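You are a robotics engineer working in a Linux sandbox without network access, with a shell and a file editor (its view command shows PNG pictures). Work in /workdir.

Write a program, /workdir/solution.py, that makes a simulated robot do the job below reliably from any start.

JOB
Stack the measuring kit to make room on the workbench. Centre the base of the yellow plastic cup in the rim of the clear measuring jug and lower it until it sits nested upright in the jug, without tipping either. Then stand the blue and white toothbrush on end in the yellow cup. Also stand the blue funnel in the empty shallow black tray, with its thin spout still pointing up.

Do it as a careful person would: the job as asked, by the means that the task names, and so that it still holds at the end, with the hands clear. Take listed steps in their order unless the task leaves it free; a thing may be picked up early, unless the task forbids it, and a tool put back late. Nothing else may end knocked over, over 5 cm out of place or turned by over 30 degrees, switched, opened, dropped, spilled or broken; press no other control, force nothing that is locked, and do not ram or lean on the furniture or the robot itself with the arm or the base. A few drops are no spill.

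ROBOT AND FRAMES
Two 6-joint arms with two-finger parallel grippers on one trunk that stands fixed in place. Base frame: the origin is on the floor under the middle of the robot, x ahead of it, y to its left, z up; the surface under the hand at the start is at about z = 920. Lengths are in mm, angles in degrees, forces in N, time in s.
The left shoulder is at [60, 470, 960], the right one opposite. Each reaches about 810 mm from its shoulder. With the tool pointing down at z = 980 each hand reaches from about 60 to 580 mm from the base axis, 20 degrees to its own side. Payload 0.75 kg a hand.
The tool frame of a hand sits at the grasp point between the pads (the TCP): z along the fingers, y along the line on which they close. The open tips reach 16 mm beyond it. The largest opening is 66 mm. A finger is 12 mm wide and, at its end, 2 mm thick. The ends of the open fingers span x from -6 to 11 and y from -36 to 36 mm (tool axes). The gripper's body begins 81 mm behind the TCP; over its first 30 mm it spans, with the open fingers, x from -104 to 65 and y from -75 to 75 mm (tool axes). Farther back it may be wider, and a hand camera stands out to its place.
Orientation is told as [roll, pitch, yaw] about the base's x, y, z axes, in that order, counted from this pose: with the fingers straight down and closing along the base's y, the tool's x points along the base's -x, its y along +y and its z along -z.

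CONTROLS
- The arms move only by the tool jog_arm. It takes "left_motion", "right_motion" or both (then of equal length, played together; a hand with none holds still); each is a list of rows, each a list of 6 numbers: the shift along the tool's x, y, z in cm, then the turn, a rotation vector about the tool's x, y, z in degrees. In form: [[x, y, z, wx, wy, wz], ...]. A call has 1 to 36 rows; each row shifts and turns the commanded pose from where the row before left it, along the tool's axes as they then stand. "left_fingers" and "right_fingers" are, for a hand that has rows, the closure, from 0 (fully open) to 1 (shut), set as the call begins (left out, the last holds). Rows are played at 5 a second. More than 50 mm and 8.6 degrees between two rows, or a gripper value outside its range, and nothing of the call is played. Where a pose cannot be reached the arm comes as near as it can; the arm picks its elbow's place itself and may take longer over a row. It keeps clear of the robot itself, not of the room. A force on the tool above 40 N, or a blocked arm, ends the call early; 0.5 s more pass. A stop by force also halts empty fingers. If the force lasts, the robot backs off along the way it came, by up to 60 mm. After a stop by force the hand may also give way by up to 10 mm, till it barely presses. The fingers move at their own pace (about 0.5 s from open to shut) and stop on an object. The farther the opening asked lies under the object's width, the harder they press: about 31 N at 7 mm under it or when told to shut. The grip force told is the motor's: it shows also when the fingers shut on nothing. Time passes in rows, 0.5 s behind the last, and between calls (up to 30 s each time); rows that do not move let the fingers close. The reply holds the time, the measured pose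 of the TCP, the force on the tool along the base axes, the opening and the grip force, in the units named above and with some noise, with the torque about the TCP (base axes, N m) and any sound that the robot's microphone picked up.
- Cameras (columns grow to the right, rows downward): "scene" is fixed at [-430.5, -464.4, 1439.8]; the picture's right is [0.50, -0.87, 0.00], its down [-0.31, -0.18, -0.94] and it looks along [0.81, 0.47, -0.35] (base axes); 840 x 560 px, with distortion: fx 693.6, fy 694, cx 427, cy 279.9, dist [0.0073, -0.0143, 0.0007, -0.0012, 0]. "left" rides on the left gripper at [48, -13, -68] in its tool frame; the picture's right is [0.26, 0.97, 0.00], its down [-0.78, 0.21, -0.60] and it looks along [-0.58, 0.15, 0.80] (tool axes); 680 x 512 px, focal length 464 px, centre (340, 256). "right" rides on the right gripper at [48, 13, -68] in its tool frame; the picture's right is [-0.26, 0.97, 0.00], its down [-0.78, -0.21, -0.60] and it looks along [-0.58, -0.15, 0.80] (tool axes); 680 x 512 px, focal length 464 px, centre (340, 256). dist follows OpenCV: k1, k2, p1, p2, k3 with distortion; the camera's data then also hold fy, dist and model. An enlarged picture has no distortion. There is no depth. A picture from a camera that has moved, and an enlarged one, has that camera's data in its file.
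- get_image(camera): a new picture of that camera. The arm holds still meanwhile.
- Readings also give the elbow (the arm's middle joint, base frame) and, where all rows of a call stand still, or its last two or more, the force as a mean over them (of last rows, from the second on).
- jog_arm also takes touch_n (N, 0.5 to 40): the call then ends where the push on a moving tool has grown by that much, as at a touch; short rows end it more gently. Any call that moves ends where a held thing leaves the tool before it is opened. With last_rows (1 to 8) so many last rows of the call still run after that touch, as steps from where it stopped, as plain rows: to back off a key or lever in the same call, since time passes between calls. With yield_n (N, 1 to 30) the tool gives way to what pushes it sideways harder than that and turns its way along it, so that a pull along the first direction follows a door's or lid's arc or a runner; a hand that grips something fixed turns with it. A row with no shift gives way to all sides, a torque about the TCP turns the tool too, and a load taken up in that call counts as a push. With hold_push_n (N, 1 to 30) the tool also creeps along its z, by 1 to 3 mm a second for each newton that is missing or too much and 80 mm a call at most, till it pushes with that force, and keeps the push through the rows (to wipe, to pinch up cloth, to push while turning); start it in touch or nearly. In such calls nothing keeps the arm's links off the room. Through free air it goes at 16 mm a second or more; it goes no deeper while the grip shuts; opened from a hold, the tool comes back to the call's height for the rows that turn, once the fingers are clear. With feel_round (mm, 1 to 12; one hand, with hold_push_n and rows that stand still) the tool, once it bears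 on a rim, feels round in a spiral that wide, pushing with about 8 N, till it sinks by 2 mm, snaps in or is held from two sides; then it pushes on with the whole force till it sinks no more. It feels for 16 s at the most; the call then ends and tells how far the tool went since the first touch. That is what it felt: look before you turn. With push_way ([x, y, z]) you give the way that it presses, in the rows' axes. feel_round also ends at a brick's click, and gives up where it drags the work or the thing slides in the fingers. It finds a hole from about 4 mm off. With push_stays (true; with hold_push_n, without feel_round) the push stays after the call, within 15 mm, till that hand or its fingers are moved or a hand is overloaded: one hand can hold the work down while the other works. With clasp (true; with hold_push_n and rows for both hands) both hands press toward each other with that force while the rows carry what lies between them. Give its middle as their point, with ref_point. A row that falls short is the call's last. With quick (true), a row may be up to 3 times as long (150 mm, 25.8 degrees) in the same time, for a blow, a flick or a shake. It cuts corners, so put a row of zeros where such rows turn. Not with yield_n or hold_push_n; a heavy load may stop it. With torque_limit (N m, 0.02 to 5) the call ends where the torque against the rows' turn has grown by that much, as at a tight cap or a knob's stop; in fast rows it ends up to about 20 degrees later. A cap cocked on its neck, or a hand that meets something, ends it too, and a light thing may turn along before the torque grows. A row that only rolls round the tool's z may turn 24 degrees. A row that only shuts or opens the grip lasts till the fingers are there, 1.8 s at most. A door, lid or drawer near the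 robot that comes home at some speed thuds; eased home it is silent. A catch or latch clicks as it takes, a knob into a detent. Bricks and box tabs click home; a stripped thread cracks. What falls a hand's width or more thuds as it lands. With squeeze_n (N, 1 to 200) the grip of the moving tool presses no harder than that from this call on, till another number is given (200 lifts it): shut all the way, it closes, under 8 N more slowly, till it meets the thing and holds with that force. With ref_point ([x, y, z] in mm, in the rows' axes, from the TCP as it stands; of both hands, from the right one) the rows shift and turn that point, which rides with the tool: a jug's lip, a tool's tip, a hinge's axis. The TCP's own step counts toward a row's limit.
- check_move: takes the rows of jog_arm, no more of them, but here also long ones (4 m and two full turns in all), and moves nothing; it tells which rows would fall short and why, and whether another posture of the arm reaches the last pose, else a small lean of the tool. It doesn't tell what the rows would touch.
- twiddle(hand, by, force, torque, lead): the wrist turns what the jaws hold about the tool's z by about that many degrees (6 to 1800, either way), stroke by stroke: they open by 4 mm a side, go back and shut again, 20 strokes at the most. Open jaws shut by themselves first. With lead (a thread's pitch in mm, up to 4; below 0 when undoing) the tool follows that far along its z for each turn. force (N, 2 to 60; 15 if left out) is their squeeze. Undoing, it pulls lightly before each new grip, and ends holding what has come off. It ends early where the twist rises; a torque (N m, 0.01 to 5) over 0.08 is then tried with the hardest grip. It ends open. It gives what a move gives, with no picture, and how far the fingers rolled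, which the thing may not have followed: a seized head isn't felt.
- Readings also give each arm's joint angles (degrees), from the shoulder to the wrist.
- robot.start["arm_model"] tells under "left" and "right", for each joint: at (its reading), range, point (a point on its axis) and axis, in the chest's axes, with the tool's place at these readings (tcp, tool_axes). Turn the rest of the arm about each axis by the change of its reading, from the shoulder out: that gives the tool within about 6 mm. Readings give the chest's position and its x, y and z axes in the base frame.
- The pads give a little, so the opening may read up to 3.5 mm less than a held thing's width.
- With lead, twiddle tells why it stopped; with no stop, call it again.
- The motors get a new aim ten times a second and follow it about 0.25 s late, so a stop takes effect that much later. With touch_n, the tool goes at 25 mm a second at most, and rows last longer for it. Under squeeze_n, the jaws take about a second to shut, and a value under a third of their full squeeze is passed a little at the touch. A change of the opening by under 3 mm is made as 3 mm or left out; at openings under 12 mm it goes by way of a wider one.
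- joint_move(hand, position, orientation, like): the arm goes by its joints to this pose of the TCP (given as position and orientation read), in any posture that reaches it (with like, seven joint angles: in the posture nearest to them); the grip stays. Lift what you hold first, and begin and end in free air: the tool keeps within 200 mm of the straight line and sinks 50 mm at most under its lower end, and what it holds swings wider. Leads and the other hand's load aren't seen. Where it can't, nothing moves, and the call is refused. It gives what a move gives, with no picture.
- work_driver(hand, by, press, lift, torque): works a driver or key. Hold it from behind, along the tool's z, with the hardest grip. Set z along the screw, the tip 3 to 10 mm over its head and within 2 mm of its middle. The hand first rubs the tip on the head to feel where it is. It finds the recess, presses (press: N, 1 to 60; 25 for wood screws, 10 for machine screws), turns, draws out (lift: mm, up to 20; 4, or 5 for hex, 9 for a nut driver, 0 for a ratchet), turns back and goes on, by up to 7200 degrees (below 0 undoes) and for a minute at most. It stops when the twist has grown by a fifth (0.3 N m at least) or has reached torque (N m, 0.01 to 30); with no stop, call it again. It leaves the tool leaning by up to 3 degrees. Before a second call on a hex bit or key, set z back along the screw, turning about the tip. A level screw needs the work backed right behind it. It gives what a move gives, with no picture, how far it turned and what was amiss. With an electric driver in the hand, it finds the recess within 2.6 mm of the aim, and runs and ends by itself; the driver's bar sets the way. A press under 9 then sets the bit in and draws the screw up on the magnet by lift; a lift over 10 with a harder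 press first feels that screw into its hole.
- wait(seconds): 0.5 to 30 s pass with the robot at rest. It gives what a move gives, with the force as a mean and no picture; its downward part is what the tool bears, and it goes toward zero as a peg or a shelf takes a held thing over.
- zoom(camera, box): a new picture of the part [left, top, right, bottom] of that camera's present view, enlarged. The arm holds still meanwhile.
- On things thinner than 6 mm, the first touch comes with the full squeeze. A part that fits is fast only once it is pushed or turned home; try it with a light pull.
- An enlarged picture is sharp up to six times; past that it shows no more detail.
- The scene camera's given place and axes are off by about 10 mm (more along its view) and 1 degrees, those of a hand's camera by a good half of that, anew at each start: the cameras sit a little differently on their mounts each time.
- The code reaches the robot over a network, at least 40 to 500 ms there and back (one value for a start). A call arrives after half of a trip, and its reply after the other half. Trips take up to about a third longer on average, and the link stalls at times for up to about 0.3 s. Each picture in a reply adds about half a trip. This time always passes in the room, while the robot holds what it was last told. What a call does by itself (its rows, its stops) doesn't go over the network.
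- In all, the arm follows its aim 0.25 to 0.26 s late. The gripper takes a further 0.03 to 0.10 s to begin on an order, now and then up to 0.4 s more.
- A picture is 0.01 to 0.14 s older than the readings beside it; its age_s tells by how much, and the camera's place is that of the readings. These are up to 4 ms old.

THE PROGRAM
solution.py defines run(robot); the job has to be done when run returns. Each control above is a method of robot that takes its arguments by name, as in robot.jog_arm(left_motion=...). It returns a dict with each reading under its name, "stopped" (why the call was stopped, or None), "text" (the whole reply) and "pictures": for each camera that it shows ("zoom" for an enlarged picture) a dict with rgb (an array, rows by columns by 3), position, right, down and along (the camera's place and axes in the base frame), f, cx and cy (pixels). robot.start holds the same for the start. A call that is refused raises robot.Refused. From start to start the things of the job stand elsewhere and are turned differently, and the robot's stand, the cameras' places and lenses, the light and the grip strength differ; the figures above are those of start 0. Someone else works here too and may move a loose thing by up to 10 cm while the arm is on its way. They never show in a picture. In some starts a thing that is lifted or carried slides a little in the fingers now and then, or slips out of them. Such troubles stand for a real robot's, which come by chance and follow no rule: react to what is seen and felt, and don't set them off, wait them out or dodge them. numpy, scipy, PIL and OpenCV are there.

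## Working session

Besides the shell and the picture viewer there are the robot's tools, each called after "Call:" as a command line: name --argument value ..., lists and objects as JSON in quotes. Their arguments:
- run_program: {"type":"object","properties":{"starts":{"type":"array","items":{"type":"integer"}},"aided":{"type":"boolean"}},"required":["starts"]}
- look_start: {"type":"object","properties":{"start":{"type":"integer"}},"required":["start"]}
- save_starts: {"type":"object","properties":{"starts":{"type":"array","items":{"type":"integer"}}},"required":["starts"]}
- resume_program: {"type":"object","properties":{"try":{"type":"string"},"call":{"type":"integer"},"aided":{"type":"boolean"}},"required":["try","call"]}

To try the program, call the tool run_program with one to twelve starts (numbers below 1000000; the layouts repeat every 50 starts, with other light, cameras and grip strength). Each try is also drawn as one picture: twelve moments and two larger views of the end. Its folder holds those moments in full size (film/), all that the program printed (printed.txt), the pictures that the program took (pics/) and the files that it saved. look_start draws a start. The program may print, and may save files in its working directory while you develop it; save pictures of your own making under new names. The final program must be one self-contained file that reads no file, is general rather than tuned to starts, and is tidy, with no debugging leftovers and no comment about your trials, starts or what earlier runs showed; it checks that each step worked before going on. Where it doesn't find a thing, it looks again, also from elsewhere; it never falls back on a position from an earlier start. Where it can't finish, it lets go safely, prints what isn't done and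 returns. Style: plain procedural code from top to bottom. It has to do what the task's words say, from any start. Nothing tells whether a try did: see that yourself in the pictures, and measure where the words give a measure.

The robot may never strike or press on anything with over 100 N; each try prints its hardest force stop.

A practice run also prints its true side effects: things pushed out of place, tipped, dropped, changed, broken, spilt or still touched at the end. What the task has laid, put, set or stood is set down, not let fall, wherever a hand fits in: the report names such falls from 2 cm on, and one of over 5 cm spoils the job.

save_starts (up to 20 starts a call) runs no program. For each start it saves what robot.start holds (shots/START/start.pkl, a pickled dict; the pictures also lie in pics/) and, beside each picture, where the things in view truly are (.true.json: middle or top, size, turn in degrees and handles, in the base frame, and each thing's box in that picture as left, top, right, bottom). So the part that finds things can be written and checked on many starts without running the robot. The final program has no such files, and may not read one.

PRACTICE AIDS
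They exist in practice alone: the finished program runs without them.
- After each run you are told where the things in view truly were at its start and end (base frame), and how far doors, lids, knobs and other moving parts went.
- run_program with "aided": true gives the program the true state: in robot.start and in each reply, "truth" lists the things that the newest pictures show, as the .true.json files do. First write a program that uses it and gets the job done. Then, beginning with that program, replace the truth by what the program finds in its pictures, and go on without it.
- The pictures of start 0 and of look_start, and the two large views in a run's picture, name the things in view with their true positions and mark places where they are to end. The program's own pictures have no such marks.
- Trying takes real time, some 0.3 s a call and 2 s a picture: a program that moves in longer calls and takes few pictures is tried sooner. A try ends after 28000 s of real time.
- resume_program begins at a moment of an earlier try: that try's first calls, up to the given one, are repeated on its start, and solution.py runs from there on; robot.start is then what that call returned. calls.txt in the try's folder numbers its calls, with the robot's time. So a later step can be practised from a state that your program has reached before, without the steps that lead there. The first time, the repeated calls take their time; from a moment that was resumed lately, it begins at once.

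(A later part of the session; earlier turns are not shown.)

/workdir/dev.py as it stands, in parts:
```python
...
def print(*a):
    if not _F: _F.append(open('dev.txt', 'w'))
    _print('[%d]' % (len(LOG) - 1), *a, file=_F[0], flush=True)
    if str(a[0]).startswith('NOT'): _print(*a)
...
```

Call:
run_program --starts '[30,31,32,33,34,35,36,37,38,39]'

```text
start 30: the program ran to its end; ended at 284 s after 143 calls; force stops 0; side effects: none; picture: runs/019_start30/film.png
truly, at the start (base frame, mm): plastic cup middle [410.0, -321.0, 970.0], turned -9.0 degrees; jug top [472.0, -120.0, 924.0], turned 118.0 degrees; cleaning toothbrush middle [420.0, -428.0, 928.0], turned 9.0 degrees; beaker top [410.0, -321.0, 924.0], turned -9.0 degrees; funnel middle [435.0, 435.0, 982.0], turned 92.0 degrees; draining tray top [378.0, 165.0, 922.0], turned 97.0 degrees; hex key middle [400.0, -540.0, 922.0], turned -10.0 degrees; usb stick middle [540.0, -560.0, 924.0], turned -30.0 degrees; wet pawn middle [620.0, -450.0, 949.0], turned -90.0 degrees; wet cube middle [620.0, -530.0, 939.0], turned -70.0 degrees; draining tray middle [378.0, 165.0, 929.0], turned 97.0 degrees; smudged paper towel middle [424.0, -786.0, 922.0], its own corners [[328.0, -613.0, 923.0], [258.0, -882.0, 896.0], [520.0, -959.0, 923.0], [597.0, -690.0, 923.0]], 100% lying open; measuring jug middle [465.0, -107.0, 992.0], turned 118.0 degrees; washer start key middle [669.0, -325.0, 966.0], slid to -0.0 (shut 0.0, open 2.0); drip tray middle [680.0, -490.0, 929.0], turned -90.0 degrees
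truly, at the end (base frame, mm): plastic cup middle [470.0, -119.0, 974.0], turned 1.0 degrees; jug top [472.0, -120.0, 924.0], turned 118.0 degrees; cleaning toothbrush middle [486.0, -111.0, 1014.0], turned 31.0 degrees; beaker top [470.0, -119.0, 928.0], turned 1.0 degrees; funnel middle [382.0, 168.0, 986.0], turned 58.0 degrees; hex key middle [400.0, -540.0, 922.0], turned -10.0 degrees; usb stick middle [540.0, -560.0, 924.0], turned -30.0 degrees; draining tray middle [378.0, 165.0, 929.0], turned 97.0 degrees; wet pawn middle [620.0, -450.0, 949.0], turned -90.0 degrees; wet cube middle [620.0, -530.0, 939.0], turned -70.0 degrees; measuring jug middle [465.0, -107.0, 992.0], turned 118.0 degrees
truly, parts that move: washer start key slides from 0 (shut) to 2 (open) mm: -0 at the start, -0 to -0 on the way, -0 at the end; washer timer dial turns from 0 (shut) to 180 (open) degrees: 0 at the start, 0 to 0 on the way, 0 at the end; curing box door turns from 0 (shut) to 110 (open) degrees: 0 at the start, 0 to 0 on the way, 0 at the end; curing box timer dial turns from 0 (shut) to 180 (open) degrees: 0 at the start, 0 to 0 on the way, 0 at the end; curing box start key slides from 0 (shut) to 2 (open) mm: -0 at the start, -0 to -0 on the way, -0 at the end; bench scale tare button slides from 0 (shut) to 2 (open) mm: -0 at the start, -0 to -0 on the way, -0 at the end
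the cup is not where it was
done: the cup nested in the jug
done: the toothbrush stood in the cup
done: the funnel stood in the tray

start 31: the program ran to its end; ended at 367 s after 170 calls; force stops 0; side effects: none; picture: runs/019_start31/film.png
truly, at the start (base frame, mm): plastic cup middle [327.0, -260.0, 970.0], turned -175.0 degrees; jug top [393.0, -49.0, 924.0], turned 61.0 degrees; cleaning toothbrush middle [406.0, -336.0, 928.0], turned 0.0 degrees; beaker top [327.0, -260.0, 924.0], turned -175.0 degrees; funnel middle [485.0, 515.0, 982.0], turned -167.0 degrees; draining tray top [397.0, 199.0, 922.0], turned -124.0 degrees; hex key middle [350.0, -440.0, 922.0], turned -10.0 degrees; usb stick middle [490.0, -460.0, 924.0], turned -30.0 degrees; smudged paper towel middle [374.0, -686.0, 922.0], its own corners [[278.0, -513.0, 923.0], [208.0, -782.0, 896.0], [470.0, -859.0, 923.0], [547.0, -590.0, 923.0]], 100% lying open; wet cube middle [570.0, -430.0, 939.0], turned -70.0 degrees; wet pawn middle [570.0, -350.0, 949.0], turned -90.0 degrees; draining tray middle [397.0, 199.0, 929.0], turned -124.0 degrees; silicone mat middle [418.0, -747.0, 921.0], its own corners [[270.0, -507.0, 921.0], [254.0, -976.0, 921.0], [566.0, -987.0, 921.0], [582.0, -518.0, 921.0]], 100% lying open; curing box door middle [624.0, 253.0, 1113.0], turned to 0.0 degrees (shut 0.0, open 110.0); stained paper towel middle [402.0, -790.0, 923.0], its own corners [[275.0, -643.0, 923.0], [260.0, -923.0, 923.0], [529.0, -937.0, 923.0], [544.0, -657.0, 923.0]], 100% lying open; drip tray middle [630.0, -390.0, 929.0], turned -90.0 degrees
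truly, at the end (base frame, mm): plastic cup middle [390.0, -46.0, 974.0], turned -177.0 degrees; jug top [393.0, -49.0, 924.0], turned 61.0 degrees; cleaning toothbrush middle [409.0, -32.0, 1022.0], turned 44.0 degrees; beaker top [390.0, -46.0, 928.0], turned -177.0 degrees; funnel middle [391.0, 196.0, 986.0], turned -167.0 degrees; hex key middle [350.0, -440.0, 922.0], turned -10.0 degrees; usb stick middle [490.0, -460.0, 924.0], turned -30.0 degrees; smudged paper towel middle [374.0, -686.0, 922.0], its own corners [[278.0, -513.0, 923.0], [208.0, -782.0, 896.0], [470.0, -859.0, 923.0], [547.0, -590.0, 923.0]], 100% lying open; wet cube middle [570.0, -430.0, 939.0], turned -70.0 degrees; draining tray middle [397.0, 199.0, 929.0], turned -124.0 degrees; curing box door middle [624.0, 253.0, 1113.0], turned to 0.0 degrees (shut 0.0, open 110.0); wet pawn middle [570.0, -350.0, 949.0], turned -90.0 degrees; silicone mat middle [418.0, -747.0, 921.0], its own corners [[270.0, -507.0, 921.0], [254.0, -976.0, 921.0], [566.0, -987.0, 921.0], [582.0, -518.0, 921.0]], 100% lying open; tongs middle [560.0, 229.0, 935.0], turned -90.0 degrees
truly, parts that move: curing box door turns from 0 (shut) to 110 (open) degrees: 0 at the start, 0 to 0 on the way, 0 at the end; curing box timer dial turns from 0 (shut) to 180 (open) degrees: 0 at the start, 0 to 0 on the way, 0 at the end; washer start key slides from 0 (shut) to 2 (open) mm: -0 at the start, -0 to -0 on the way, -0 at the end; washer timer dial turns from 0 (shut) to 180 (open) degrees: 0 at the start, 0 to 0 on the way, 0 at the end; curing box start key slides from 0 (shut) to 2 (open) mm: -0 at the start, -0 to -0 on the way, -0 at the end; bench scale tare button slides from 0 (shut) to 2 (open) mm: -0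 at the start, -0 to -0 on the way, -0 at the end
the cup is not where it was
the jug does not show from the side
setting the cup down on the bench
done: the cup nested in the jug
done: the toothbrush stood in the cup
done: the funnel stood in the tray

start 32: the program ran to its end; ended at 403 s after 192 calls; force stops 0; side effects: none; picture: runs/019_start32/film.png
truly, at the start (base frame, mm): plastic cup middle [494.0, -255.0, 970.0], turned 139.0 degrees; jug top [338.0, -31.0, 924.0], turned -107.0 degrees; cleaning toothbrush middle [405.0, -391.0, 928.0], turned -166.0 degrees; funnel middle [489.0, 443.0, 982.0], turned -148.0 degrees; draining tray top [360.0, 203.0, 922.0], turned -11.0 degrees; hex key middle [350.0, -490.0, 922.0], turned -10.0 degrees; usb stick middle [490.0, -510.0, 924.0], turned -30.0 degrees; wet cube middle [570.0, -480.0, 939.0], turned -70.0 degrees; wet pawn middle [570.0, -400.0, 949.0], turned -90.0 degrees; draining tray middle [360.0, 203.0, 929.0], turned -11.0 degrees; smudged paper towel middle [374.0, -736.0, 922.0], its own corners [[278.0, -563.0, 923.0], [208.0, -832.0, 896.0], [470.0, -909.0, 923.0], [547.0, -640.0, 923.0]], 100% lying open; drip tray middle [630.0, -440.0, 929.0], turned -90.0 degrees; silicone mat middle [418.0, -797.0, 921.0], its own corners [[270.0, -557.0, 921.0], [254.0, -1026.0, 921.0], [566.0, -1037.0, 921.0], [582.0, -568.0, 921.0]], 100% lying open; curing box door middle [624.0, 203.0, 1113.0], turned to 0.0 degrees (shut 0.0, open 110.0); wet tower middle [670.0, -480.0, 960.0], turned -30.0 degrees; wet bracket middle [670.0, -400.0, 946.0], turned -50.0 degrees
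truly, at the end (base frame, mm): plastic cup middle [333.0, -36.0, 974.0], turned 146.0 degrees; jug top [338.0, -31.0, 924.0], turned -107.0 degrees; cleaning toothbrush middle [352.0, -19.0, 1022.0], turned 42.0 degrees; beaker top [333.0, -36.0, 928.0], turned 146.0 degrees; funnel middle [357.0, 199.0, 986.0], turned -150.0 degrees; hex key middle [350.0, -490.0, 922.0], turned -10.0 degrees; usb stick middle [490.0, -510.0, 924.0], turned -30.0 degrees; draining tray middle [360.0, 203.0, 929.0], turned -11.0 degrees; wet cube middle [570.0, -480.0, 939.0], turned -70.0 degrees; wet pawn middle [570.0, -400.0, 949.0], turned -90.0 degrees; curing box door middle [624.0, 203.0, 1113.0], turned to 0.0 degrees (shut 0.0, open 110.0); smudged paper towel middle [374.0, -736.0, 922.0], its own corners [[278.0, -563.0, 923.0], [208.0, -832.0, 896.0], [470.0, -909.0, 923.0], [547.0, -640.0, 923.0]], 100% lying open; drip tray middle [630.0, -440.0, 929.0], turned -90.0 degrees; washer start key middle [619.0, -275.0, 966.0], slid to -0.0 (shut 0.0, open 2.0)
truly, parts that move: curing box door turns from 0 (shut) to 110 (open) degrees: 0 at the start, 0 to 0 on the way, 0 at the end; washer start key slides from 0 (shut) to 2 (open) mm: -0 at the start, -0 to -0 on the way, -0 at the end; washer timer dial turns from 0 (shut) to 180 (open) degrees: 0 at the start, 0 to 0 on the way, 0 at the end; curing box timer dial turns from 0 (shut) to 180 (open) degrees: 0 at the start, 0 to 0 on the way, 0 at the end; curing box start key slides from 0 (shut) to 2 (open) mm: -0 at the start, -0 to -0 on the way, -0 at the end; bench scale tare button slides from 0 (shut) to 2 (open) mm: -0 at the start, -0 to -0 on the way, -0 at the end
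setting the cup down on the bench
the jug does not show from the side
setting the cup down on the bench
done: the cup nested in the jug
done: the toothbrush stood in the cup
done: the funnel stood in the tray

start 33: the program ran to its end; ended at 287 s after 139 calls; force stops 0; side effects: none; picture: runs/019_start33/film.png
truly, at the start (base frame, mm): plastic cup middle [320.0, -208.0, 970.0], turned 154.0 degrees; jug top [372.0, -29.0, 924.0], turned -49.0 degrees; cleaning toothbrush middle [377.0, -351.0, 928.0], turned -170.0 degrees; beaker top [320.0, -208.0, 924.0], turned 154.0 degrees; funnel middle [355.0, 407.0, 982.0], turned 111.0 degrees; draining tray top [400.0, 170.0, 922.0], turned -90.0 degrees; hex key middle [350.0, -490.0, 922.0], turned -10.0 degrees; usb stick middle [490.0, -510.0, 924.0], turned -30.0 degrees; wet cube middle [570.0, -480.0, 939.0], turned -70.0 degrees; wet pawn middle [570.0, -400.0, 949.0], turned -90.0 degrees; smudged paper towel middle [374.0, -736.0, 922.0], its own corners [[278.0, -563.0, 923.0], [208.0, -832.0, 896.0], [470.0, -909.0, 923.0], [547.0, -640.0, 923.0]], 100% lying open; draining tray middle [400.0, 170.0, 929.0], turned -90.0 degrees; drip tray middle [630.0, -440.0, 929.0], turned -90.0 degrees; washer start key middle [619.0, -275.0, 966.0], slid to -0.0 (shut 0.0, open 2.0); silicone mat middle [418.0, -797.0, 921.0], its own corners [[270.0, -557.0, 921.0], [254.0, -1026.0, 921.0], [566.0, -1037.0, 921.0], [582.0, -568.0, 921.0]], 100% lying open; curing box door middle [624.0, 203.0, 1113.0], turned to 0.0 degrees (shut 0.0, open 110.0)
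truly, at the end (base frame, mm): plastic cup middle [373.0, -23.0, 974.0], turned 147.0 degrees; jug top [372.0, -29.0, 924.0], turned -49.0 degrees; cleaning toothbrush middle [391.0, -6.0, 1022.0], turned 42.0 degrees; beaker top [373.0, -23.0, 928.0], turned 147.0 degrees; funnel middle [395.0, 173.0, 986.0], turned 137.0 degrees; hex key middle [350.0, -490.0, 922.0], turned -10.0 degrees; usb stick middle [490.0, -510.0, 924.0], turned -30.0 degrees; wet cube middle [570.0, -480.0, 939.0], turned -70.0 degrees; wet pawn middle [570.0, -400.0, 949.0], turned -90.0 degrees; draining tray middle [400.0, 170.0, 929.0], turned -90.0 degrees; smudged paper towel middle [374.0, -736.0, 922.0], its own corners [[278.0, -563.0, 923.0], [208.0, -832.0, 896.0], [470.0, -909.0, 923.0], [547.0, -640.0, 923.0]], 100% lying open; curing box door middle [624.0, 203.0, 1113.0], turned to 0.0 degrees (shut 0.0, open 110.0); drip tray middle [630.0, -440.0, 929.0], turned -90.0 degrees; washer start key middle [619.0, -275.0, 966.0], slid to -0.0 (shut 0.0, open 2.0)
truly, parts that move: washer start key slides from 0 (shut) to 2 (open) mm: -0 at the start, -0 to -0 on the way, -0 at the end; curing box door turns from 0 (shut) to 110 (open) degrees: 0 at the start, 0 to 0 on the way, 0 at the end; washer timer dial turns from 0 (shut) to 180 (open) degrees: 0 at the start, 0 to 0 on the way, 0 at the end; curing box timer dial turns from 0 (shut) to 180 (open) degrees: 0 at the start, 0 to 0 on the way, 0 at the end; curing box start key slides from 0 (shut) to 2 (open) mm: -0 at the start, -0 to -0 on the way, -0 at the end
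the brush is not where it was
done: the cup nested in the jug
done: the toothbrush stood in the cup
done: the funnel stood in the tray

start 34: the program ran to its end; ended at 281 s after 139 calls; force stops 0; side effects: none; picture: runs/019_start34/film.png
truly, at the start (base frame, mm): plastic cup middle [336.0, -263.0, 970.0], turned 99.0 degrees; jug top [478.0, -117.0, 924.0], turned -173.0 degrees; cleaning toothbrush middle [350.0, -382.0, 928.0], turned 24.0 degrees; beaker top [336.0, -263.0, 924.0], turned 99.0 degrees; funnel middle [390.0, 442.0, 982.0], turned -120.0 degrees; draining tray top [353.0, 104.0, 922.0], turned -105.0 degrees; hex key middle [350.0, -490.0, 922.0], turned -10.0 degrees; usb stick middle [490.0, -510.0, 924.0], turned -30.0 degrees; wet cube middle [570.0, -480.0, 939.0], turned -70.0 degrees; wet pawn middle [570.0, -400.0, 949.0], turned -90.0 degrees; smudged paper towel middle [374.0, -736.0, 922.0], its own corners [[278.0, -563.0, 923.0], [208.0, -832.0, 896.0], [470.0, -909.0, 923.0], [547.0, -640.0, 923.0]], 100% lying open; drip tray middle [630.0, -440.0, 929.0], turned -90.0 degrees; washer start key middle [619.0, -275.0, 966.0], slid to -0.0 (shut 0.0, open 2.0); silicone mat middle [418.0, -797.0, 921.0], its own corners [[270.0, -557.0, 921.0], [254.0, -1026.0, 921.0], [566.0, -1037.0, 921.0], [582.0, -568.0, 921.0]], 100% lying open; curing box door middle [624.0, 203.0, 1113.0], turned to 0.0 degrees (shut 0.0, open 110.0); wet tower middle [670.0, -480.0, 960.0], turned -30.0 degrees
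truly, at the end (base frame, mm): plastic cup middle [471.0, -126.0, 974.0], turned 85.0 degrees; jug top [478.0, -117.0, 924.0], turned -173.0 degrees; cleaning toothbrush middle [489.0, -109.0, 1022.0], turned 43.0 degrees; funnel middle [350.0, 98.0, 986.0], turned -149.0 degrees; hex key middle [350.0, -490.0, 922.0], turned -10.0 degrees; usb stick middle [490.0, -510.0, 924.0], turned -30.0 degrees; wet cube middle [570.0, -480.0, 939.0], turned -70.0 degrees; wet pawn middle [570.0, -400.0, 949.0], turned -90.0 degrees; smudged paper towel middle [374.0, -736.0, 922.0], its own corners [[278.0, -563.0, 923.0], [208.0, -832.0, 896.0], [470.0, -909.0, 923.0], [547.0, -640.0, 923.0]], 100% lying open; curing box door middle [624.0, 203.0, 1113.0], turned to 0.0 degrees (shut 0.0, open 110.0); measuring jug middle [463.0, -119.0, 992.0], turned -173.0 degrees; drip tray middle [630.0, -440.0, 929.0], turned -90.0 degrees; washer start key middle [619.0, -275.0, 966.0], slid to -0.0 (shut 0.0, open 2.0)
truly, parts that move: washer start key slides from 0 (shut) to 2 (open) mm: -0 at the start, -0 to -0 on the way, -0 at the end; curing box door turns from 0 (shut) to 110 (open) degrees: 0 at the start, 0 to 0 on the way, 0 at the end; washer timer dial turns from 0 (shut) to 180 (open) degrees: 0 at the start, 0 to 0 on the way, 0 at the end; curing box timer dial turns from 0 (shut) to 180 (open) degrees: 0 at the start, 0 to 0 on the way, 0 at the end; curing box start key slides from 0 (shut) to 2 (open) mm: -0 at the start, -0 to -0 on the way, -0 at the end; bench scale tare button slides from 0 (shut) to 2 (open) mm: -0 at the start, -0 to -0 on the way, -0 at the end
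the funnel is not where it was
done: the cup nested in the jug
done: the toothbrush stood in the cup
done: the funnel stood in the tray

start 35: the program ran to its end; ended at 282 s after 140 calls; force stops 0; side effects: none; picture: runs/019_start35/film.png
truly, at the start (base frame, mm): plastic cup middle [608.0, -281.0, 970.0], turned 115.0 degrees; jug top [545.0, -132.0, 924.0], turned 16.0 degrees; cleaning toothbrush middle [432.0, -384.0, 928.0], turned -151.0 degrees; beaker top [608.0, -281.0, 924.0], turned 115.0 degrees; funnel middle [440.0, 360.0, 982.0], turned 143.0 degrees; draining tray top [483.0, 134.0, 922.0], turned 70.0 degrees; hex key middle [450.0, -490.0, 922.0], turned -10.0 degrees; usb stick middle [590.0, -510.0, 924.0], turned -30.0 degrees; smudged paper towel middle [474.0, -736.0, 922.0], its own corners [[378.0, -563.0, 923.0], [308.0, -832.0, 896.0], [570.0, -909.0, 923.0], [647.0, -640.0, 923.0]], 100% lying open; wet cube middle [670.0, -480.0, 939.0], turned -70.0 degrees; wet pawn middle [670.0, -400.0, 949.0], turned -90.0 degrees; draining tray middle [483.0, 134.0, 929.0], turned 70.0 degrees
truly, at the end (base frame, mm): plastic cup middle [541.0, -131.0, 974.0], turned 108.0 degrees; jug top [545.0, -132.0, 924.0], turned 16.0 degrees; cleaning toothbrush middle [565.0, -123.0, 1022.0], turned 21.0 degrees; beaker top [541.0, -131.0, 928.0], turned 108.0 degrees; funnel middle [481.0, 137.0, 986.0], turned 117.0 degrees; hex key middle [450.0, -490.0, 922.0], turned -10.0 degrees; usb stick middle [590.0, -510.0, 924.0], turned -30.0 degrees
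truly, parts that move: washer timer dial turns from 0 (shut) to 180 (open) degrees: 0 at the start, 0 to 0 on the way, 0 at the end; washer start key slides from 0 (shut) to 2 (open) mm: -0 at the start, -0 to -0 on the way, -0 at the end; curing box door turns from 0 (shut) to 110 (open) degrees: 0 at the start, 0 to 0 on the way, 0 at the end; curing box timer dial turns from 0 (shut) to 180 (open) degrees: 0 at the start, 0 to 0 on the way, 0 at the end; curing box start key slides from 0 (shut) to 2 (open) mm: -0 at the start, -0 to -0 on the way, -0 at the end
the cup is not where it was
done: the cup nested in the jug
done: the toothbrush stood in the cup
done: the funnel stood in the tray

start 36: the program ran to its end; ended at 289 s after 150 calls; force stops 0; side effects: none; picture: runs/019_start36/film.png
truly, at the start (base frame, mm): plastic cup middle [382.0, -242.0, 970.0], turned 88.0 degrees; cleaning toothbrush middle [426.0, -348.0, 928.0], turned -8.0 degrees; beaker top [382.0, -242.0, 924.0], turned 88.0 degrees; funnel middle [418.0, 428.0, 982.0], turned 121.0 degrees; draining tray top [417.0, 170.0, 922.0], turned -136.0 degrees; hex key middle [400.0, -440.0, 922.0], turned -10.0 degrees; usb stick middle [540.0, -460.0, 924.0], turned -30.0 degrees; smudged paper towel middle [424.0, -686.0, 922.0], its own corners [[328.0, -513.0, 923.0], [258.0, -782.0, 896.0], [520.0, -859.0, 923.0], [597.0, -590.0, 923.0]], 100% lying open; wet cube middle [620.0, -430.0, 939.0], turned -70.0 degrees; draining tray middle [417.0, 170.0, 929.0], turned -136.0 degrees; silicone mat middle [468.0, -747.0, 921.0], its own corners [[320.0, -507.0, 921.0], [304.0, -976.0, 921.0], [616.0, -987.0, 921.0], [632.0, -518.0, 921.0]], 100% lying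 open; wet pawn middle [620.0, -350.0, 949.0], turned -90.0 degrees; stained paper towel middle [452.0, -790.0, 923.0], its own corners [[325.0, -643.0, 923.0], [310.0, -923.0, 923.0], [579.0, -937.0, 923.0], [594.0, -657.0, 923.0]], 100% lying open; curing box door middle [674.0, 253.0, 1113.0], turned to 0.0 degrees (shut 0.0, open 110.0); tongs middle [610.0, 229.0, 935.0], turned -90.0 degrees
truly, at the end (base frame, mm): plastic cup middle [458.0, -66.0, 974.0], turned 86.0 degrees; cleaning toothbrush middle [480.0, -55.0, 1022.0], turned 31.0 degrees; beaker top [458.0, -66.0, 928.0], turned 86.0 degrees; funnel middle [418.0, 177.0, 986.0], turned 89.0 degrees; hex key middle [400.0, -440.0, 922.0], turned -10.0 degrees; usb stick middle [540.0, -460.0, 924.0], turned -30.0 degrees; smudged paper towel middle [424.0, -686.0, 922.0], its own corners [[328.0, -513.0, 923.0], [258.0, -782.0, 896.0], [520.0, -859.0, 923.0], [597.0, -590.0, 923.0]], 100% lying open; draining tray middle [417.0, 170.0, 929.0], turned -136.0 degrees; wet cube middle [620.0, -430.0, 939.0], turned -70.0 degrees; curing box door middle [674.0, 253.0, 1113.0], turned to 0.0 degrees (shut 0.0, open 110.0); wet pawn middle [620.0, -350.0, 949.0], turned -90.0 degrees
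truly, parts that move: curing box door turns from 0 (shut) to 110 (open) degrees: 0 at the start, 0 to 0 on the way, 0 at the end; washer timer dial turns from 0 (shut) to 180 (open) degrees: 0 at the start, 0 to 0 on the way, 0 at the end; washer start key slides from 0 (shut) to 2 (open) mm: -0 at the start, -0 to -0 on the way, -0 at the end; curing box timer dial turns from 0 (shut) to 180 (open) degrees: 0 at the start, 0 to 0 on the way, 0 at the end; curing box start key slides from 0 (shut) to 2 (open) mm: -0 at the start, -0 to -0 on the way, -0 at the end; bench scale tare button slides from 0 (shut) to 2 (open) mm: -0 at the start, -0 to -0 on the way, -0 at the end
the cup is not where it was
done: the cup nested in the jug
done: the toothbrush stood in the cup
done: the funnel stood in the tray

start 37: the program ran to its end; ended at 271 s after 134 calls; force stops 0; side effects: none; picture: runs/019_start37/film.png
truly, at the start (base frame, mm): plastic cup middle [422.0, -168.0, 970.0], turned -75.0 degrees; cleaning toothbrush middle [452.0, -338.0, 928.0], turned 178.0 degrees; beaker top [422.0, -168.0, 924.0], turned -75.0 degrees; funnel middle [406.0, 406.0, 982.0], turned -139.0 degrees; hex key middle [400.0, -440.0, 922.0], turned -10.0 degrees; usb stick middle [540.0, -460.0, 924.0], turned -30.0 degrees; smudged paper towel middle [424.0, -686.0, 922.0], its own corners [[328.0, -513.0, 923.0], [258.0, -782.0, 896.0], [520.0, -859.0, 923.0], [597.0, -590.0, 923.0]], 100% lying open; draining tray middle [450.0, 220.0, 929.0], turned -90.0 degrees; wet cube middle [620.0, -430.0, 939.0], turned -70.0 degrees; silicone mat middle [468.0, -747.0, 921.0], its own corners [[320.0, -507.0, 921.0], [304.0, -976.0, 921.0], [616.0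, -987.0, 921.0], [632.0, -518.0, 921.0]], 100% lying open; wet pawn middle [620.0, -350.0, 949.0], turned -90.0 degrees; stained paper towel middle [452.0, -790.0, 923.0], its own corners [[325.0, -643.0, 923.0], [310.0, -923.0, 923.0], [579.0, -937.0, 923.0], [594.0, -657.0, 923.0]], 100% lying open; curing box door middle [674.0, 253.0, 1113.0], turned to 0.0 degrees (shut 0.0, open 110.0); tongs middle [610.0, 229.0, 935.0], turned -90.0 degrees
truly, at the end (base frame, mm): plastic cup middle [422.0, 19.0, 974.0], turned -107.0 degrees; cleaning toothbrush middle [430.0, 42.0, 1022.0], turned 72.0 degrees; beaker top [422.0, 19.0, 928.0], turned -107.0 degrees; funnel middle [448.0, 214.0, 986.0], turned -134.0 degrees; hex key middle [400.0, -440.0, 922.0], turned -10.0 degrees; usb stick middle [540.0, -460.0, 924.0], turned -30.0 degrees; smudged paper towel middle [424.0, -686.0, 922.0], its own corners [[328.0, -513.0, 923.0], [258.0, -782.0, 896.0], [520.0, -859.0, 923.0], [597.0, -590.0, 923.0]], 100% lying open; draining tray middle [450.0, 220.0, 929.0], turned -90.0 degrees; wet cube middle [620.0, -430.0, 939.0], turned -70.0 degrees; curing box door middle [674.0, 253.0, 1113.0], turned to 0.0 degrees (shut 0.0, open 110.0); wet pawn middle [620.0, -350.0, 949.0], turned -90.0 degrees
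truly, parts that move: curing box door turns from 0 (shut) to 110 (open) degrees: 0 at the start, 0 to 0 on the way, 0 at the end; washer timer dial turns from 0 (shut) to 180 (open) degrees: 0 at the start, 0 to 0 on the way, 0 at the end; washer start key slides from 0 (shut) to 2 (open) mm: -0 at the start, -0 to -0 on the way, -0 at the end; curing box timer dial turns from 0 (shut) to 180 (open) degrees: 0 at the start, 0 to 0 on the way, 0 at the end; curing box start key slides from 0 (shut) to 2 (open) mm: -0 at the start, -0 to -0 on the way, -0 at the end; bench scale tare button slides from 0 (shut) to 2 (open) mm: -0 at the start, -0 to -0 on the way, -0 at the end
the jug does not show from the side
the jug does not show from the side
the jug does not show from the side
done: the cup nested in the jug
done: the toothbrush stood in the cup
done: the funnel stood in the tray

start 38: the program ran to its end; ended at 341 s after 143 calls; force stops 0; side effects: none; picture: runs/019_start38/film.png
truly, at the start (base frame, mm): plastic cup middle [416.0, -243.0, 970.0], turned 29.0 degrees; jug top [423.0, -27.0, 924.0], turned -169.0 degrees; cleaning toothbrush middle [278.0, -308.0, 928.0], turned -96.0 degrees; beaker top [416.0, -243.0, 924.0], turned 29.0 degrees; funnel middle [320.0, 453.0, 982.0], turned -83.0 degrees; draining tray top [406.0, 179.0, 922.0], turned 73.0 degrees; hex key middle [350.0, -440.0, 922.0], turned -10.0 degrees; usb stick middle [490.0, -460.0, 924.0], turned -30.0 degrees; smudged paper towel middle [374.0, -686.0, 922.0], its own corners [[278.0, -513.0, 923.0], [208.0, -782.0, 896.0], [470.0, -859.0, 923.0], [547.0, -590.0, 923.0]], 100% lying open; wet cube middle [570.0, -430.0, 939.0], turned -70.0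 degrees; wet pawn middle [570.0, -350.0, 949.0], turned -90.0 degrees; silicone mat middle [418.0, -747.0, 921.0], its own corners [[270.0, -507.0, 921.0], [254.0, -976.0, 921.0], [566.0, -987.0, 921.0], [582.0, -518.0, 921.0]], 100% lying open; draining tray middle [406.0, 179.0, 929.0], turned 73.0 degrees; curing box door middle [624.0, 253.0, 1113.0], turned to 0.0 degrees (shut 0.0, open 110.0); stained paper towel middle [402.0, -790.0, 923.0], its own corners [[275.0, -643.0, 923.0], [260.0, -923.0, 923.0], [529.0, -937.0, 923.0], [544.0, -657.0, 923.0]], 100% lying open; drip tray middle [630.0, -390.0, 929.0], turned -90.0 degrees
truly, at the end (base frame, mm): plastic cup middle [417.0, -25.0, 974.0], turned 37.0 degrees; jug top [423.0, -27.0, 924.0], turned -169.0 degrees; cleaning toothbrush middle [437.0, -11.0, 1022.0], turned 41.0 degrees; beaker top [417.0, -25.0, 928.0], turned 37.0 degrees; funnel middle [410.0, 171.0, 986.0], turned -63.0 degrees; hex key middle [350.0, -440.0, 922.0], turned -10.0 degrees; usb stick middle [490.0, -460.0, 924.0], turned -30.0 degrees; smudged paper towel middle [374.0, -686.0, 922.0], its own corners [[278.0, -513.0, 923.0], [208.0, -782.0, 896.0], [470.0, -859.0, 923.0], [547.0, -590.0, 923.0]], 100% lying open; wet cube middle [570.0, -430.0, 939.0], turned -70.0 degrees; wet pawn middle [570.0, -350.0, 949.0], turned -90.0 degrees; curing box door middle [624.0, 253.0, 1113.0], turned to 0.0 degrees (shut 0.0, open 110.0); draining tray middle [406.0, 179.0, 929.0], turned 74.0 degrees; silicone mat middle [418.0, -747.0, 921.0], its own corners [[270.0, -507.0, 921.0], [254.0, -976.0, 921.0], [566.0, -987.0, 921.0], [582.0, -518.0, 921.0]], 100% lying open; tongs middle [560.0, 229.0, 935.0], turned -90.0 degrees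; drip tray middle [630.0, -390.0, 929.0], turned -90.0 degrees
truly, parts that move: curing box door turns from 0 (shut) to 110 (open) degrees: 0 at the start, 0 to 0 on the way, 0 at the end; curing box timer dial turns from 0 (shut) to 180 (open) degrees: 0 at the start, 0 to 0 on the way, 0 at the end; washer start key slides from 0 (shut) to 2 (open) mm: -0 at the start, -0 to -0 on the way, -0 at the end; washer timer dial turns from 0 (shut) to 180 (open) degrees: 0 at the start, 0 to 0 on the way, 0 at the end; curing box start key slides from 0 (shut) to 2 (open) mm: -0 at the start, -0 to -0 on the way, -0 at the end
the cup is not where it was
done: the cup nested in the jug
done: the toothbrush stood in the cup
done: the funnel stood in the tray

start 39: the program ran to its end; ended at 265 s after 132 calls; force stops 0; side effects: none; picture: runs/019_start39/film.png
truly, at the start (base frame, mm): plastic cup middle [523.0, -283.0, 970.0], turned -6.0 degrees; jug top [502.0, -116.0, 924.0], turned -154.0 degrees; cleaning toothbrush middle [372.0, -363.0, 928.0], turned 167.0 degrees; beaker top [523.0, -283.0, 924.0], turned -6.0 degrees; funnel middle [416.0, 328.0, 982.0], turned -50.0 degrees; draining tray top [456.0, 125.0, 922.0], turned 165.0 degrees; hex key middle [400.0, -490.0, 922.0], turned -10.0 degrees; usb stick middle [540.0, -510.0, 924.0], turned -30.0 degrees; smudged paper towel middle [424.0, -736.0, 922.0], its own corners [[328.0, -563.0, 923.0], [258.0, -832.0, 896.0], [520.0, -909.0, 923.0], [597.0, -640.0, 923.0]], 100% lying open; wet cube middle [620.0, -480.0, 939.0], turned -70.0 degrees; wet pawn middle [620.0, -400.0, 949.0], turned -90.0 degrees; measuring jug middle [489.0, -122.0, 992.0], turned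 -154.0 degrees; silicone mat middle [468.0, -797.0, 921.0], its own corners [[320.0, -557.0, 921.0], [304.0, -1026.0, 921.0], [616.0, -1037.0, 921.0], [632.0, -568.0, 921.0]], 100% lying open; draining tray middle [456.0, 125.0, 929.0], turned 165.0 degrees; drip tray middle [680.0, -440.0, 929.0], turned -90.0 degrees
truly, at the end (base frame, mm): plastic cup middle [500.0, -113.0, 974.0], turned -27.0 degrees; jug top [502.0, -116.0, 924.0], turned -154.0 degrees; cleaning toothbrush middle [514.0, -93.0, 1022.0], turned 58.0 degrees; beaker top [500.0, -113.0, 928.0], turned -27.0 degrees; funnel middle [460.0, 117.0, 986.0], turned -55.0 degrees; hex key middle [400.0, -490.0, 922.0], turned -10.0 degrees; usb stick middle [540.0, -510.0, 924.0], turned -30.0 degrees; wet cube middle [620.0, -480.0, 939.0], turned -70.0 degrees; smudged paper towel middle [424.0, -736.0, 922.0], its own corners [[328.0, -563.0, 923.0], [258.0, -832.0, 896.0], [520.0, -909.0, 923.0], [597.0, -640.0, 923.0]], 100% lying open; wet pawn middle [620.0, -400.0, 949.0], turned -90.0 degrees
truly, parts that move: washer timer dial turns from 0 (shut) to 180 (open) degrees: 0 at the start, 0 to 0 on the way, 0 at the end; washer start key slides from 0 (shut) to 2 (open) mm: -0 at the start, -0 to -0 on the way, -0 at the end; curing box door turns from 0 (shut) to 110 (open) degrees: 0 at the start, 0 to 0 on the way, 0 at the end; curing box timer dial turns from 0 (shut) to 180 (open) degrees: 0 at the start, 0 to 0 on the way, 0 at the end; curing box start key slides from 0 (shut) to 2 (open) mm: -0 at the start, -0 to -0 on the way, -0 at the end
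done: the cup nested in the jug
done: the toothbrush stood in the cup
done: the funnel stood in the tray
```

```bash
cd /workdir && grep -c "#D\|dev.txt" solution.py; wc -l solution.py; ls runs | tail -15; ls runs/019_start36 runs/019_start36/film; md5sum solution.py; ls runs/019_start36/*.py 2>/dev/null
```

```text
0
1280 solution.py
017_start27
017_start28
017_start29
018_start25
018_start29
019_start30
019_start31
019_start32
019_start33
019_start34
019_start35
019_start36
019_start37
019_start38
019_start39
runs/019_start36:
calls.txt
film
film.png
pics
printed.txt
solution.py

runs/019_start36/film:
00_0s.png
01_22s.png
02_42s.png
03_62s.png
04_84s.png
05_104s.png
06_128s.png
07_151s.png
08_184s.png
09_206s.png
10_249s.png
11_289s.png
59aff39f416b7130c47dbcdc3c4715e6  solution.py
runs/019_start36/solution.py
```

```bash
cd /workdir && md5sum runs/019_start3*/solution.py | cut -c1-34 | sort | uniq -c; python3 -c "
from PIL import Image, ImageDraw
import glob
ims=[]
for s in range(30,40):
    f=sorted(glob.glob(f'runs/019_start{s}/film/*.png'))[-1]
    im=Image.open(f).convert('RGB'); print(s,f,im.size)
    ImageDraw.Draw(im).text((5,5),str(s),fill=(255,0,0))
    ims.append(im)
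w,h=ims[0].size
for k in range(2):
    M=Image.new('RGB',(w*2,h*3))
    for i,im in enumerate(ims[k*5:k*5+5]): M.paste(im,((i%2)*w,(i//2)*h))
    M.save(f'v/end{k}.jpg',quality=90); print(M.size)
"; for s in 30 31 32 33 34 35 36 37 38 39; do echo == $s; cat runs/019_start$s/printed.txt | head -20; done
```

```text
     10 59aff39f416b7130c47dbcdc3c4715e6  
30 runs/019_start30/film/11_284s.png (640, 400)
31 runs/019_start31/film/11_367s.png (640, 400)
32 runs/019_start32/film/11_403s.png (640, 400)
33 runs/019_start33/film/11_287s.png (640, 400)
34 runs/019_start34/film/11_281s.png (640, 400)
35 runs/019_start35/film/11_282s.png (640, 400)
36 runs/019_start36/film/11_289s.png (640, 400)
37 runs/019_start37/film/11_271s.png (640, 400)
38 runs/019_start38/film/11_341s.png (640, 400)
39 runs/019_start39/film/11_265s.png (640, 400)
(1280, 1200)
(1280, 1200)
== 30
the cup is not where it was
done: the cup nested in the jug
done: the toothbrush stood in the cup
done: the funnel stood in the tray
== 31
the cup is not where it was
the jug does not show from the side
setting the cup down on the bench
done: the cup nested in the jug
done: the toothbrush stood in the cup
done: the funnel stood in the tray
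== 32
setting the cup down on the bench
the jug does not show from the side
setting the cup down on the bench
done: the cup nested in the jug
done: the toothbrush stood in the cup
done: the funnel stood in the tray
== 33
the brush is not where it was
done: the cup nested in the jug
done: the toothbrush stood in the cup
done: the funnel stood in the tray
== 34
the funnel is not where it was
done: the cup nested in the jug
done: the toothbrush stood in the cup
done: the funnel stood in the tray
== 35
the cup is not where it was
done: the cup nested in the jug
done: the toothbrush stood in the cup
done: the funnel stood in the tray
== 36
the cup is not where it was
done: the cup nested in the jug
done: the toothbrush stood in the cup
done: the funnel stood in the tray
== 37
the jug does not show from the side
the jug does not show from the side
the jug does not show from the side
done: the cup nested in the jug
done: the toothbrush stood in the cup
done: the funnel stood in the tray
== 38
the cup is not where it was
done: the cup nested in the jug
done: the toothbrush stood in the cup
done: the funnel stood in the tray
== 39
done: the cup nested in the jug
done: the toothbrush stood in the cup
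done: the funnel stood in the tray
```

View /workdir/v/end0.jpg

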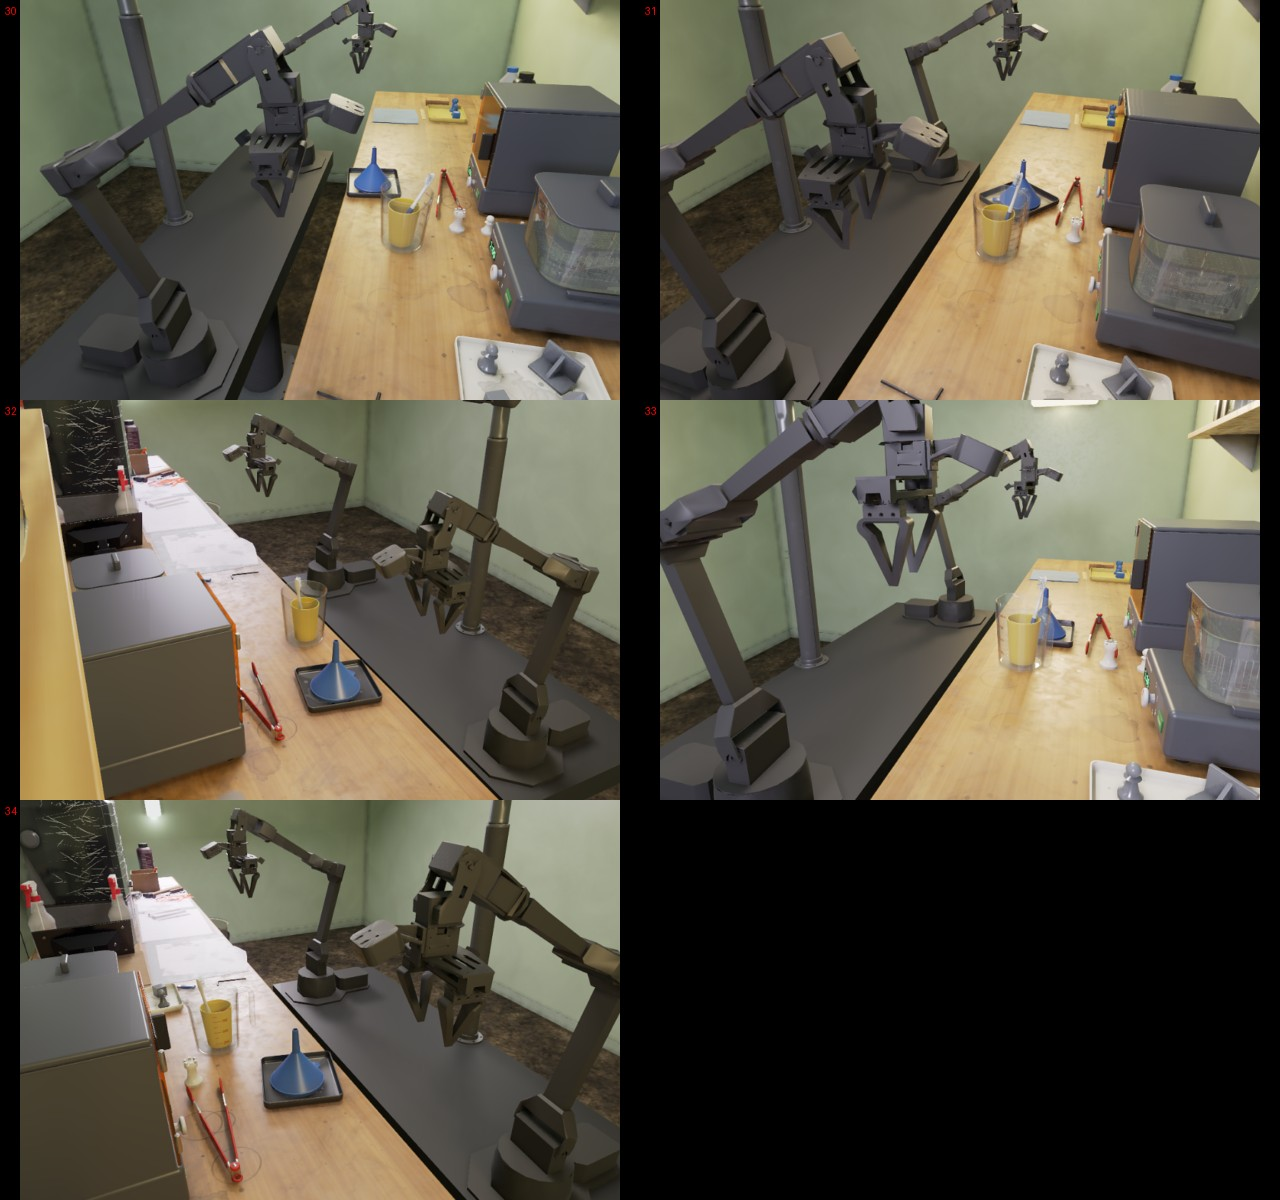

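View /workdir/v/end1.jpg

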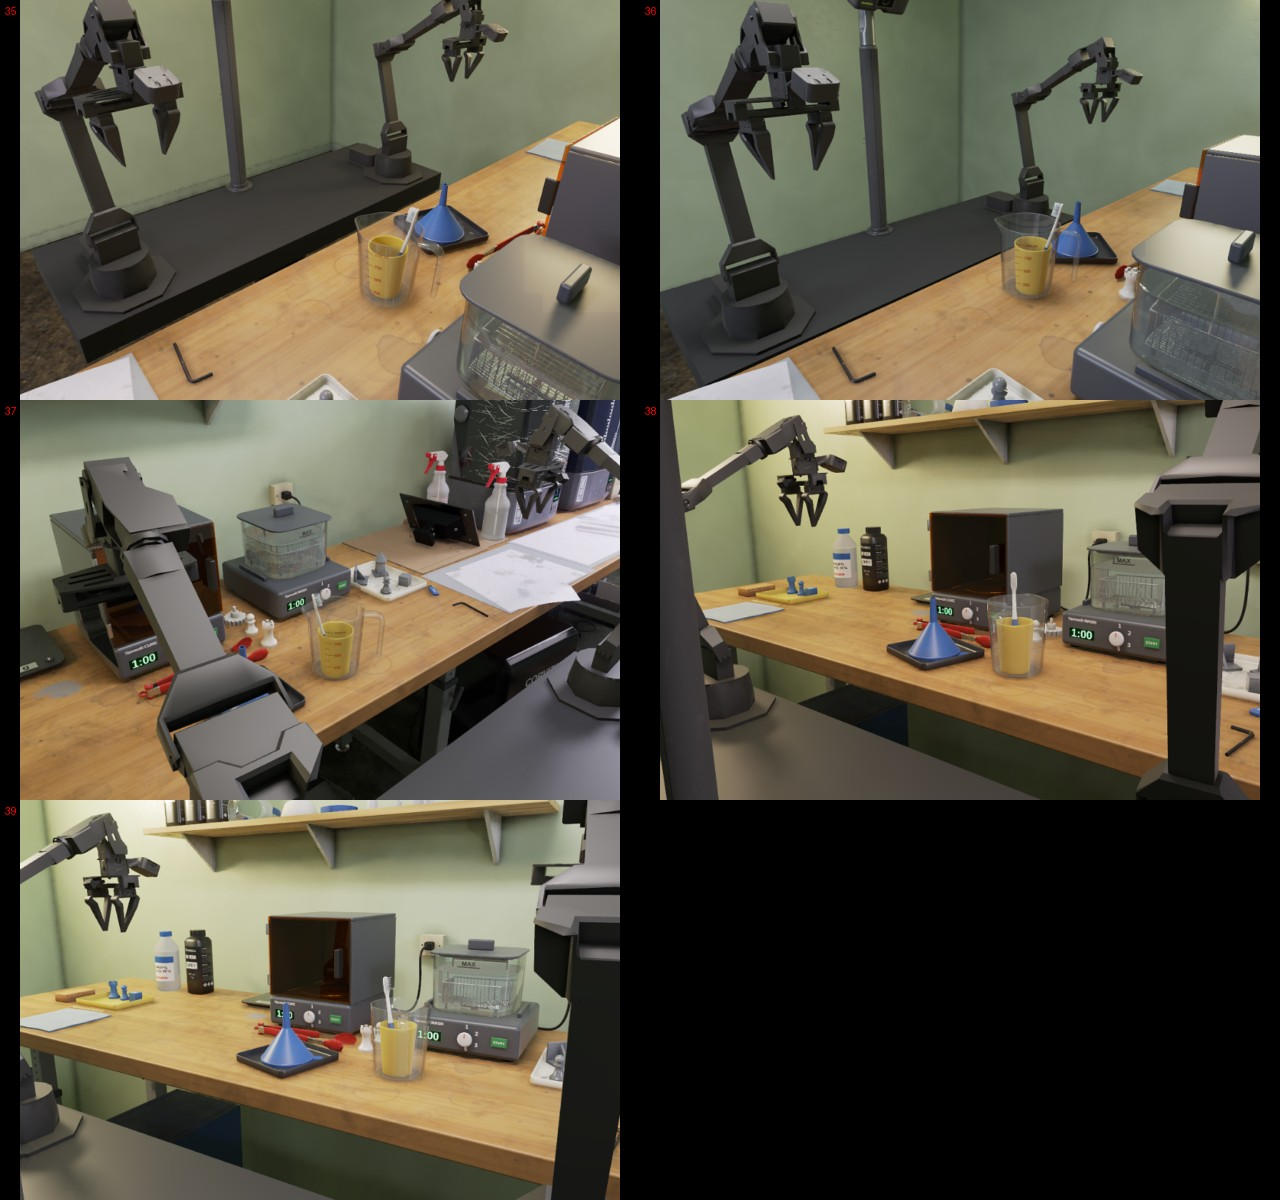

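```bash
cd /workdir && ls runs/019_start37/pics/*.png runs/019_start37/pics/*.jpg 2>/dev/null | tail -6; python3 -c "
from PIL import Image
import glob
fs=sorted(glob.glob('runs/019_start37/pics/*.png')+glob.glob('runs/019_start37/pics/*.jpg'))[-4:]
M=Image.new('RGB',(1400,1060))
for i,f in enumerate(fs):
    im=Image.open(f).convert('RGB'); im.thumbnail((700,530)); M.paste(im,((i%2)*700,(i//2)*530))
M.save('v/a.jpg',quality=88)
"; sed -n 1,200p runs/019_start32/calls.txt | cut -c1-110 | head -120
```

```text
runs/019_start37/pics/139_left.png
runs/019_start37/pics/141_left.png
runs/019_start37/pics/145_left.png
runs/019_start37/pics/149_right.png
runs/019_start37/pics/150_left.png
runs/019_start37/pics/158_left.png
1 1.5 s jog_arm
2 1.7 s get_image
3 3.5 s jog_arm
4 3.7 s get_image
5 5.7 s jog_arm
6 5.9 s get_image
7 9.9 s jog_arm
8 10.1 s get_image
9 14.6 s jog_arm
10 14.8 s get_image
11 17.0 s jog_arm
12 17.2 s get_image
13 19.4 s jog_arm
14 19.6 s get_image
15 23.2 s jog_arm
16 23.4 s get_image
17 27.9 s jog_arm
18 28.1 s get_image
19 29.9 s jog_arm
20 30.1 s get_image
21 32.1 s jog_arm
22 32.3 s get_image
23 36.4 s jog_arm
24 36.6 s get_image
25 41.1 s jog_arm
26 41.2 s get_image
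27 43.5 s jog_arm
28 43.6 s get_image
29 45.9 s jog_arm
30 46.1 s get_image
31 50.1 s jog_arm
32 50.3 s get_image
33 64.1 s jog_arm
34 64.3 s get_image
35 67.4 s jog_arm
36 67.6 s get_image
37 71.3 s jog_arm
38 71.5 s get_image
39 80.3 s jog_arm
40 82.3 s jog_arm
41 82.5 s get_image
42 84.6 s jog_arm
43 85.9 s jog_arm
44 86.1 s get_image
45 88.4 s jog_arm
46 89.7 s jog_arm
47 91.0 s jog_arm
48 92.7 s jog_arm
49 94.4 s jog_arm
50 94.6 s get_image
51 98.3 s jog_arm
52 103.3 s jog_arm
53 103.5 s get_image
54 104.0 s get_image
55 105.8 s jog_arm
56 106.0 s get_image
57 106.4 s get_image
58 109.6 s jog_arm
59 109.8 s get_image
60 112.4 s jog_arm
61 116.7 s jog_arm
62 119.7 s jog_arm
63 122.6 s jog_arm
64 124.3 s jog_arm
65 127.2 s jog_arm
66 133.1 s jog_arm
67 133.3 s get_image
68 136.6 s jog_arm
69 136.8 s get_image
70 138.3 s jog_arm
71 138.6 s get_image
72 147.0 s jog_arm
73 148.9 s jog_arm
74 149.1 s get_image
75 151.2 s jog_arm
76 152.5 s jog_arm
77 153.8 s jog_arm
78 154.0 s get_image
79 156.2 s jog_arm
80 157.9 s jog_arm
81 159.7 s jog_arm
82 159.9 s get_image
83 163.5 s jog_arm
84 168.5 s jog_arm
85 168.7 s get_image
86 169.1 s get_image
87 172.4 s jog_arm
88 172.6 s get_image
89 174.1 s jog_arm
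90 176.4 s jog_arm
91 179.3 s jog_arm
92 181.9 s jog_arm
93 183.6 s jog_arm
94 186.7 s jog_arm
95 192.6 s jog_arm
96 192.8 s get_image
97 196.0 s jog_arm
98 196.2 s get_image
99 197.9 s jog_arm
100 198.1 s get_image
101 206.7 s jog_arm
102 208.6 s jog_arm
103 208.8 s get_image
104 210.8 s jog_arm
105 212.2 s jog_arm
106 213.5 s jog_arm
107 213.7 s get_image
108 215.9 s jog_arm
109 217.6 s jog_arm
110 219.4 s jog_arm
111 219.6 s get_image
112 223.2 s jog_arm
113 228.3 s jog_arm
114 228.4 s get_image
115 228.8 s get_image
116 232.5 s jog_arm
117 232.7 s get_image
118 235.0 s jog_arm
119 236.3 s jog_arm
120 237.6 s jog_arm
```

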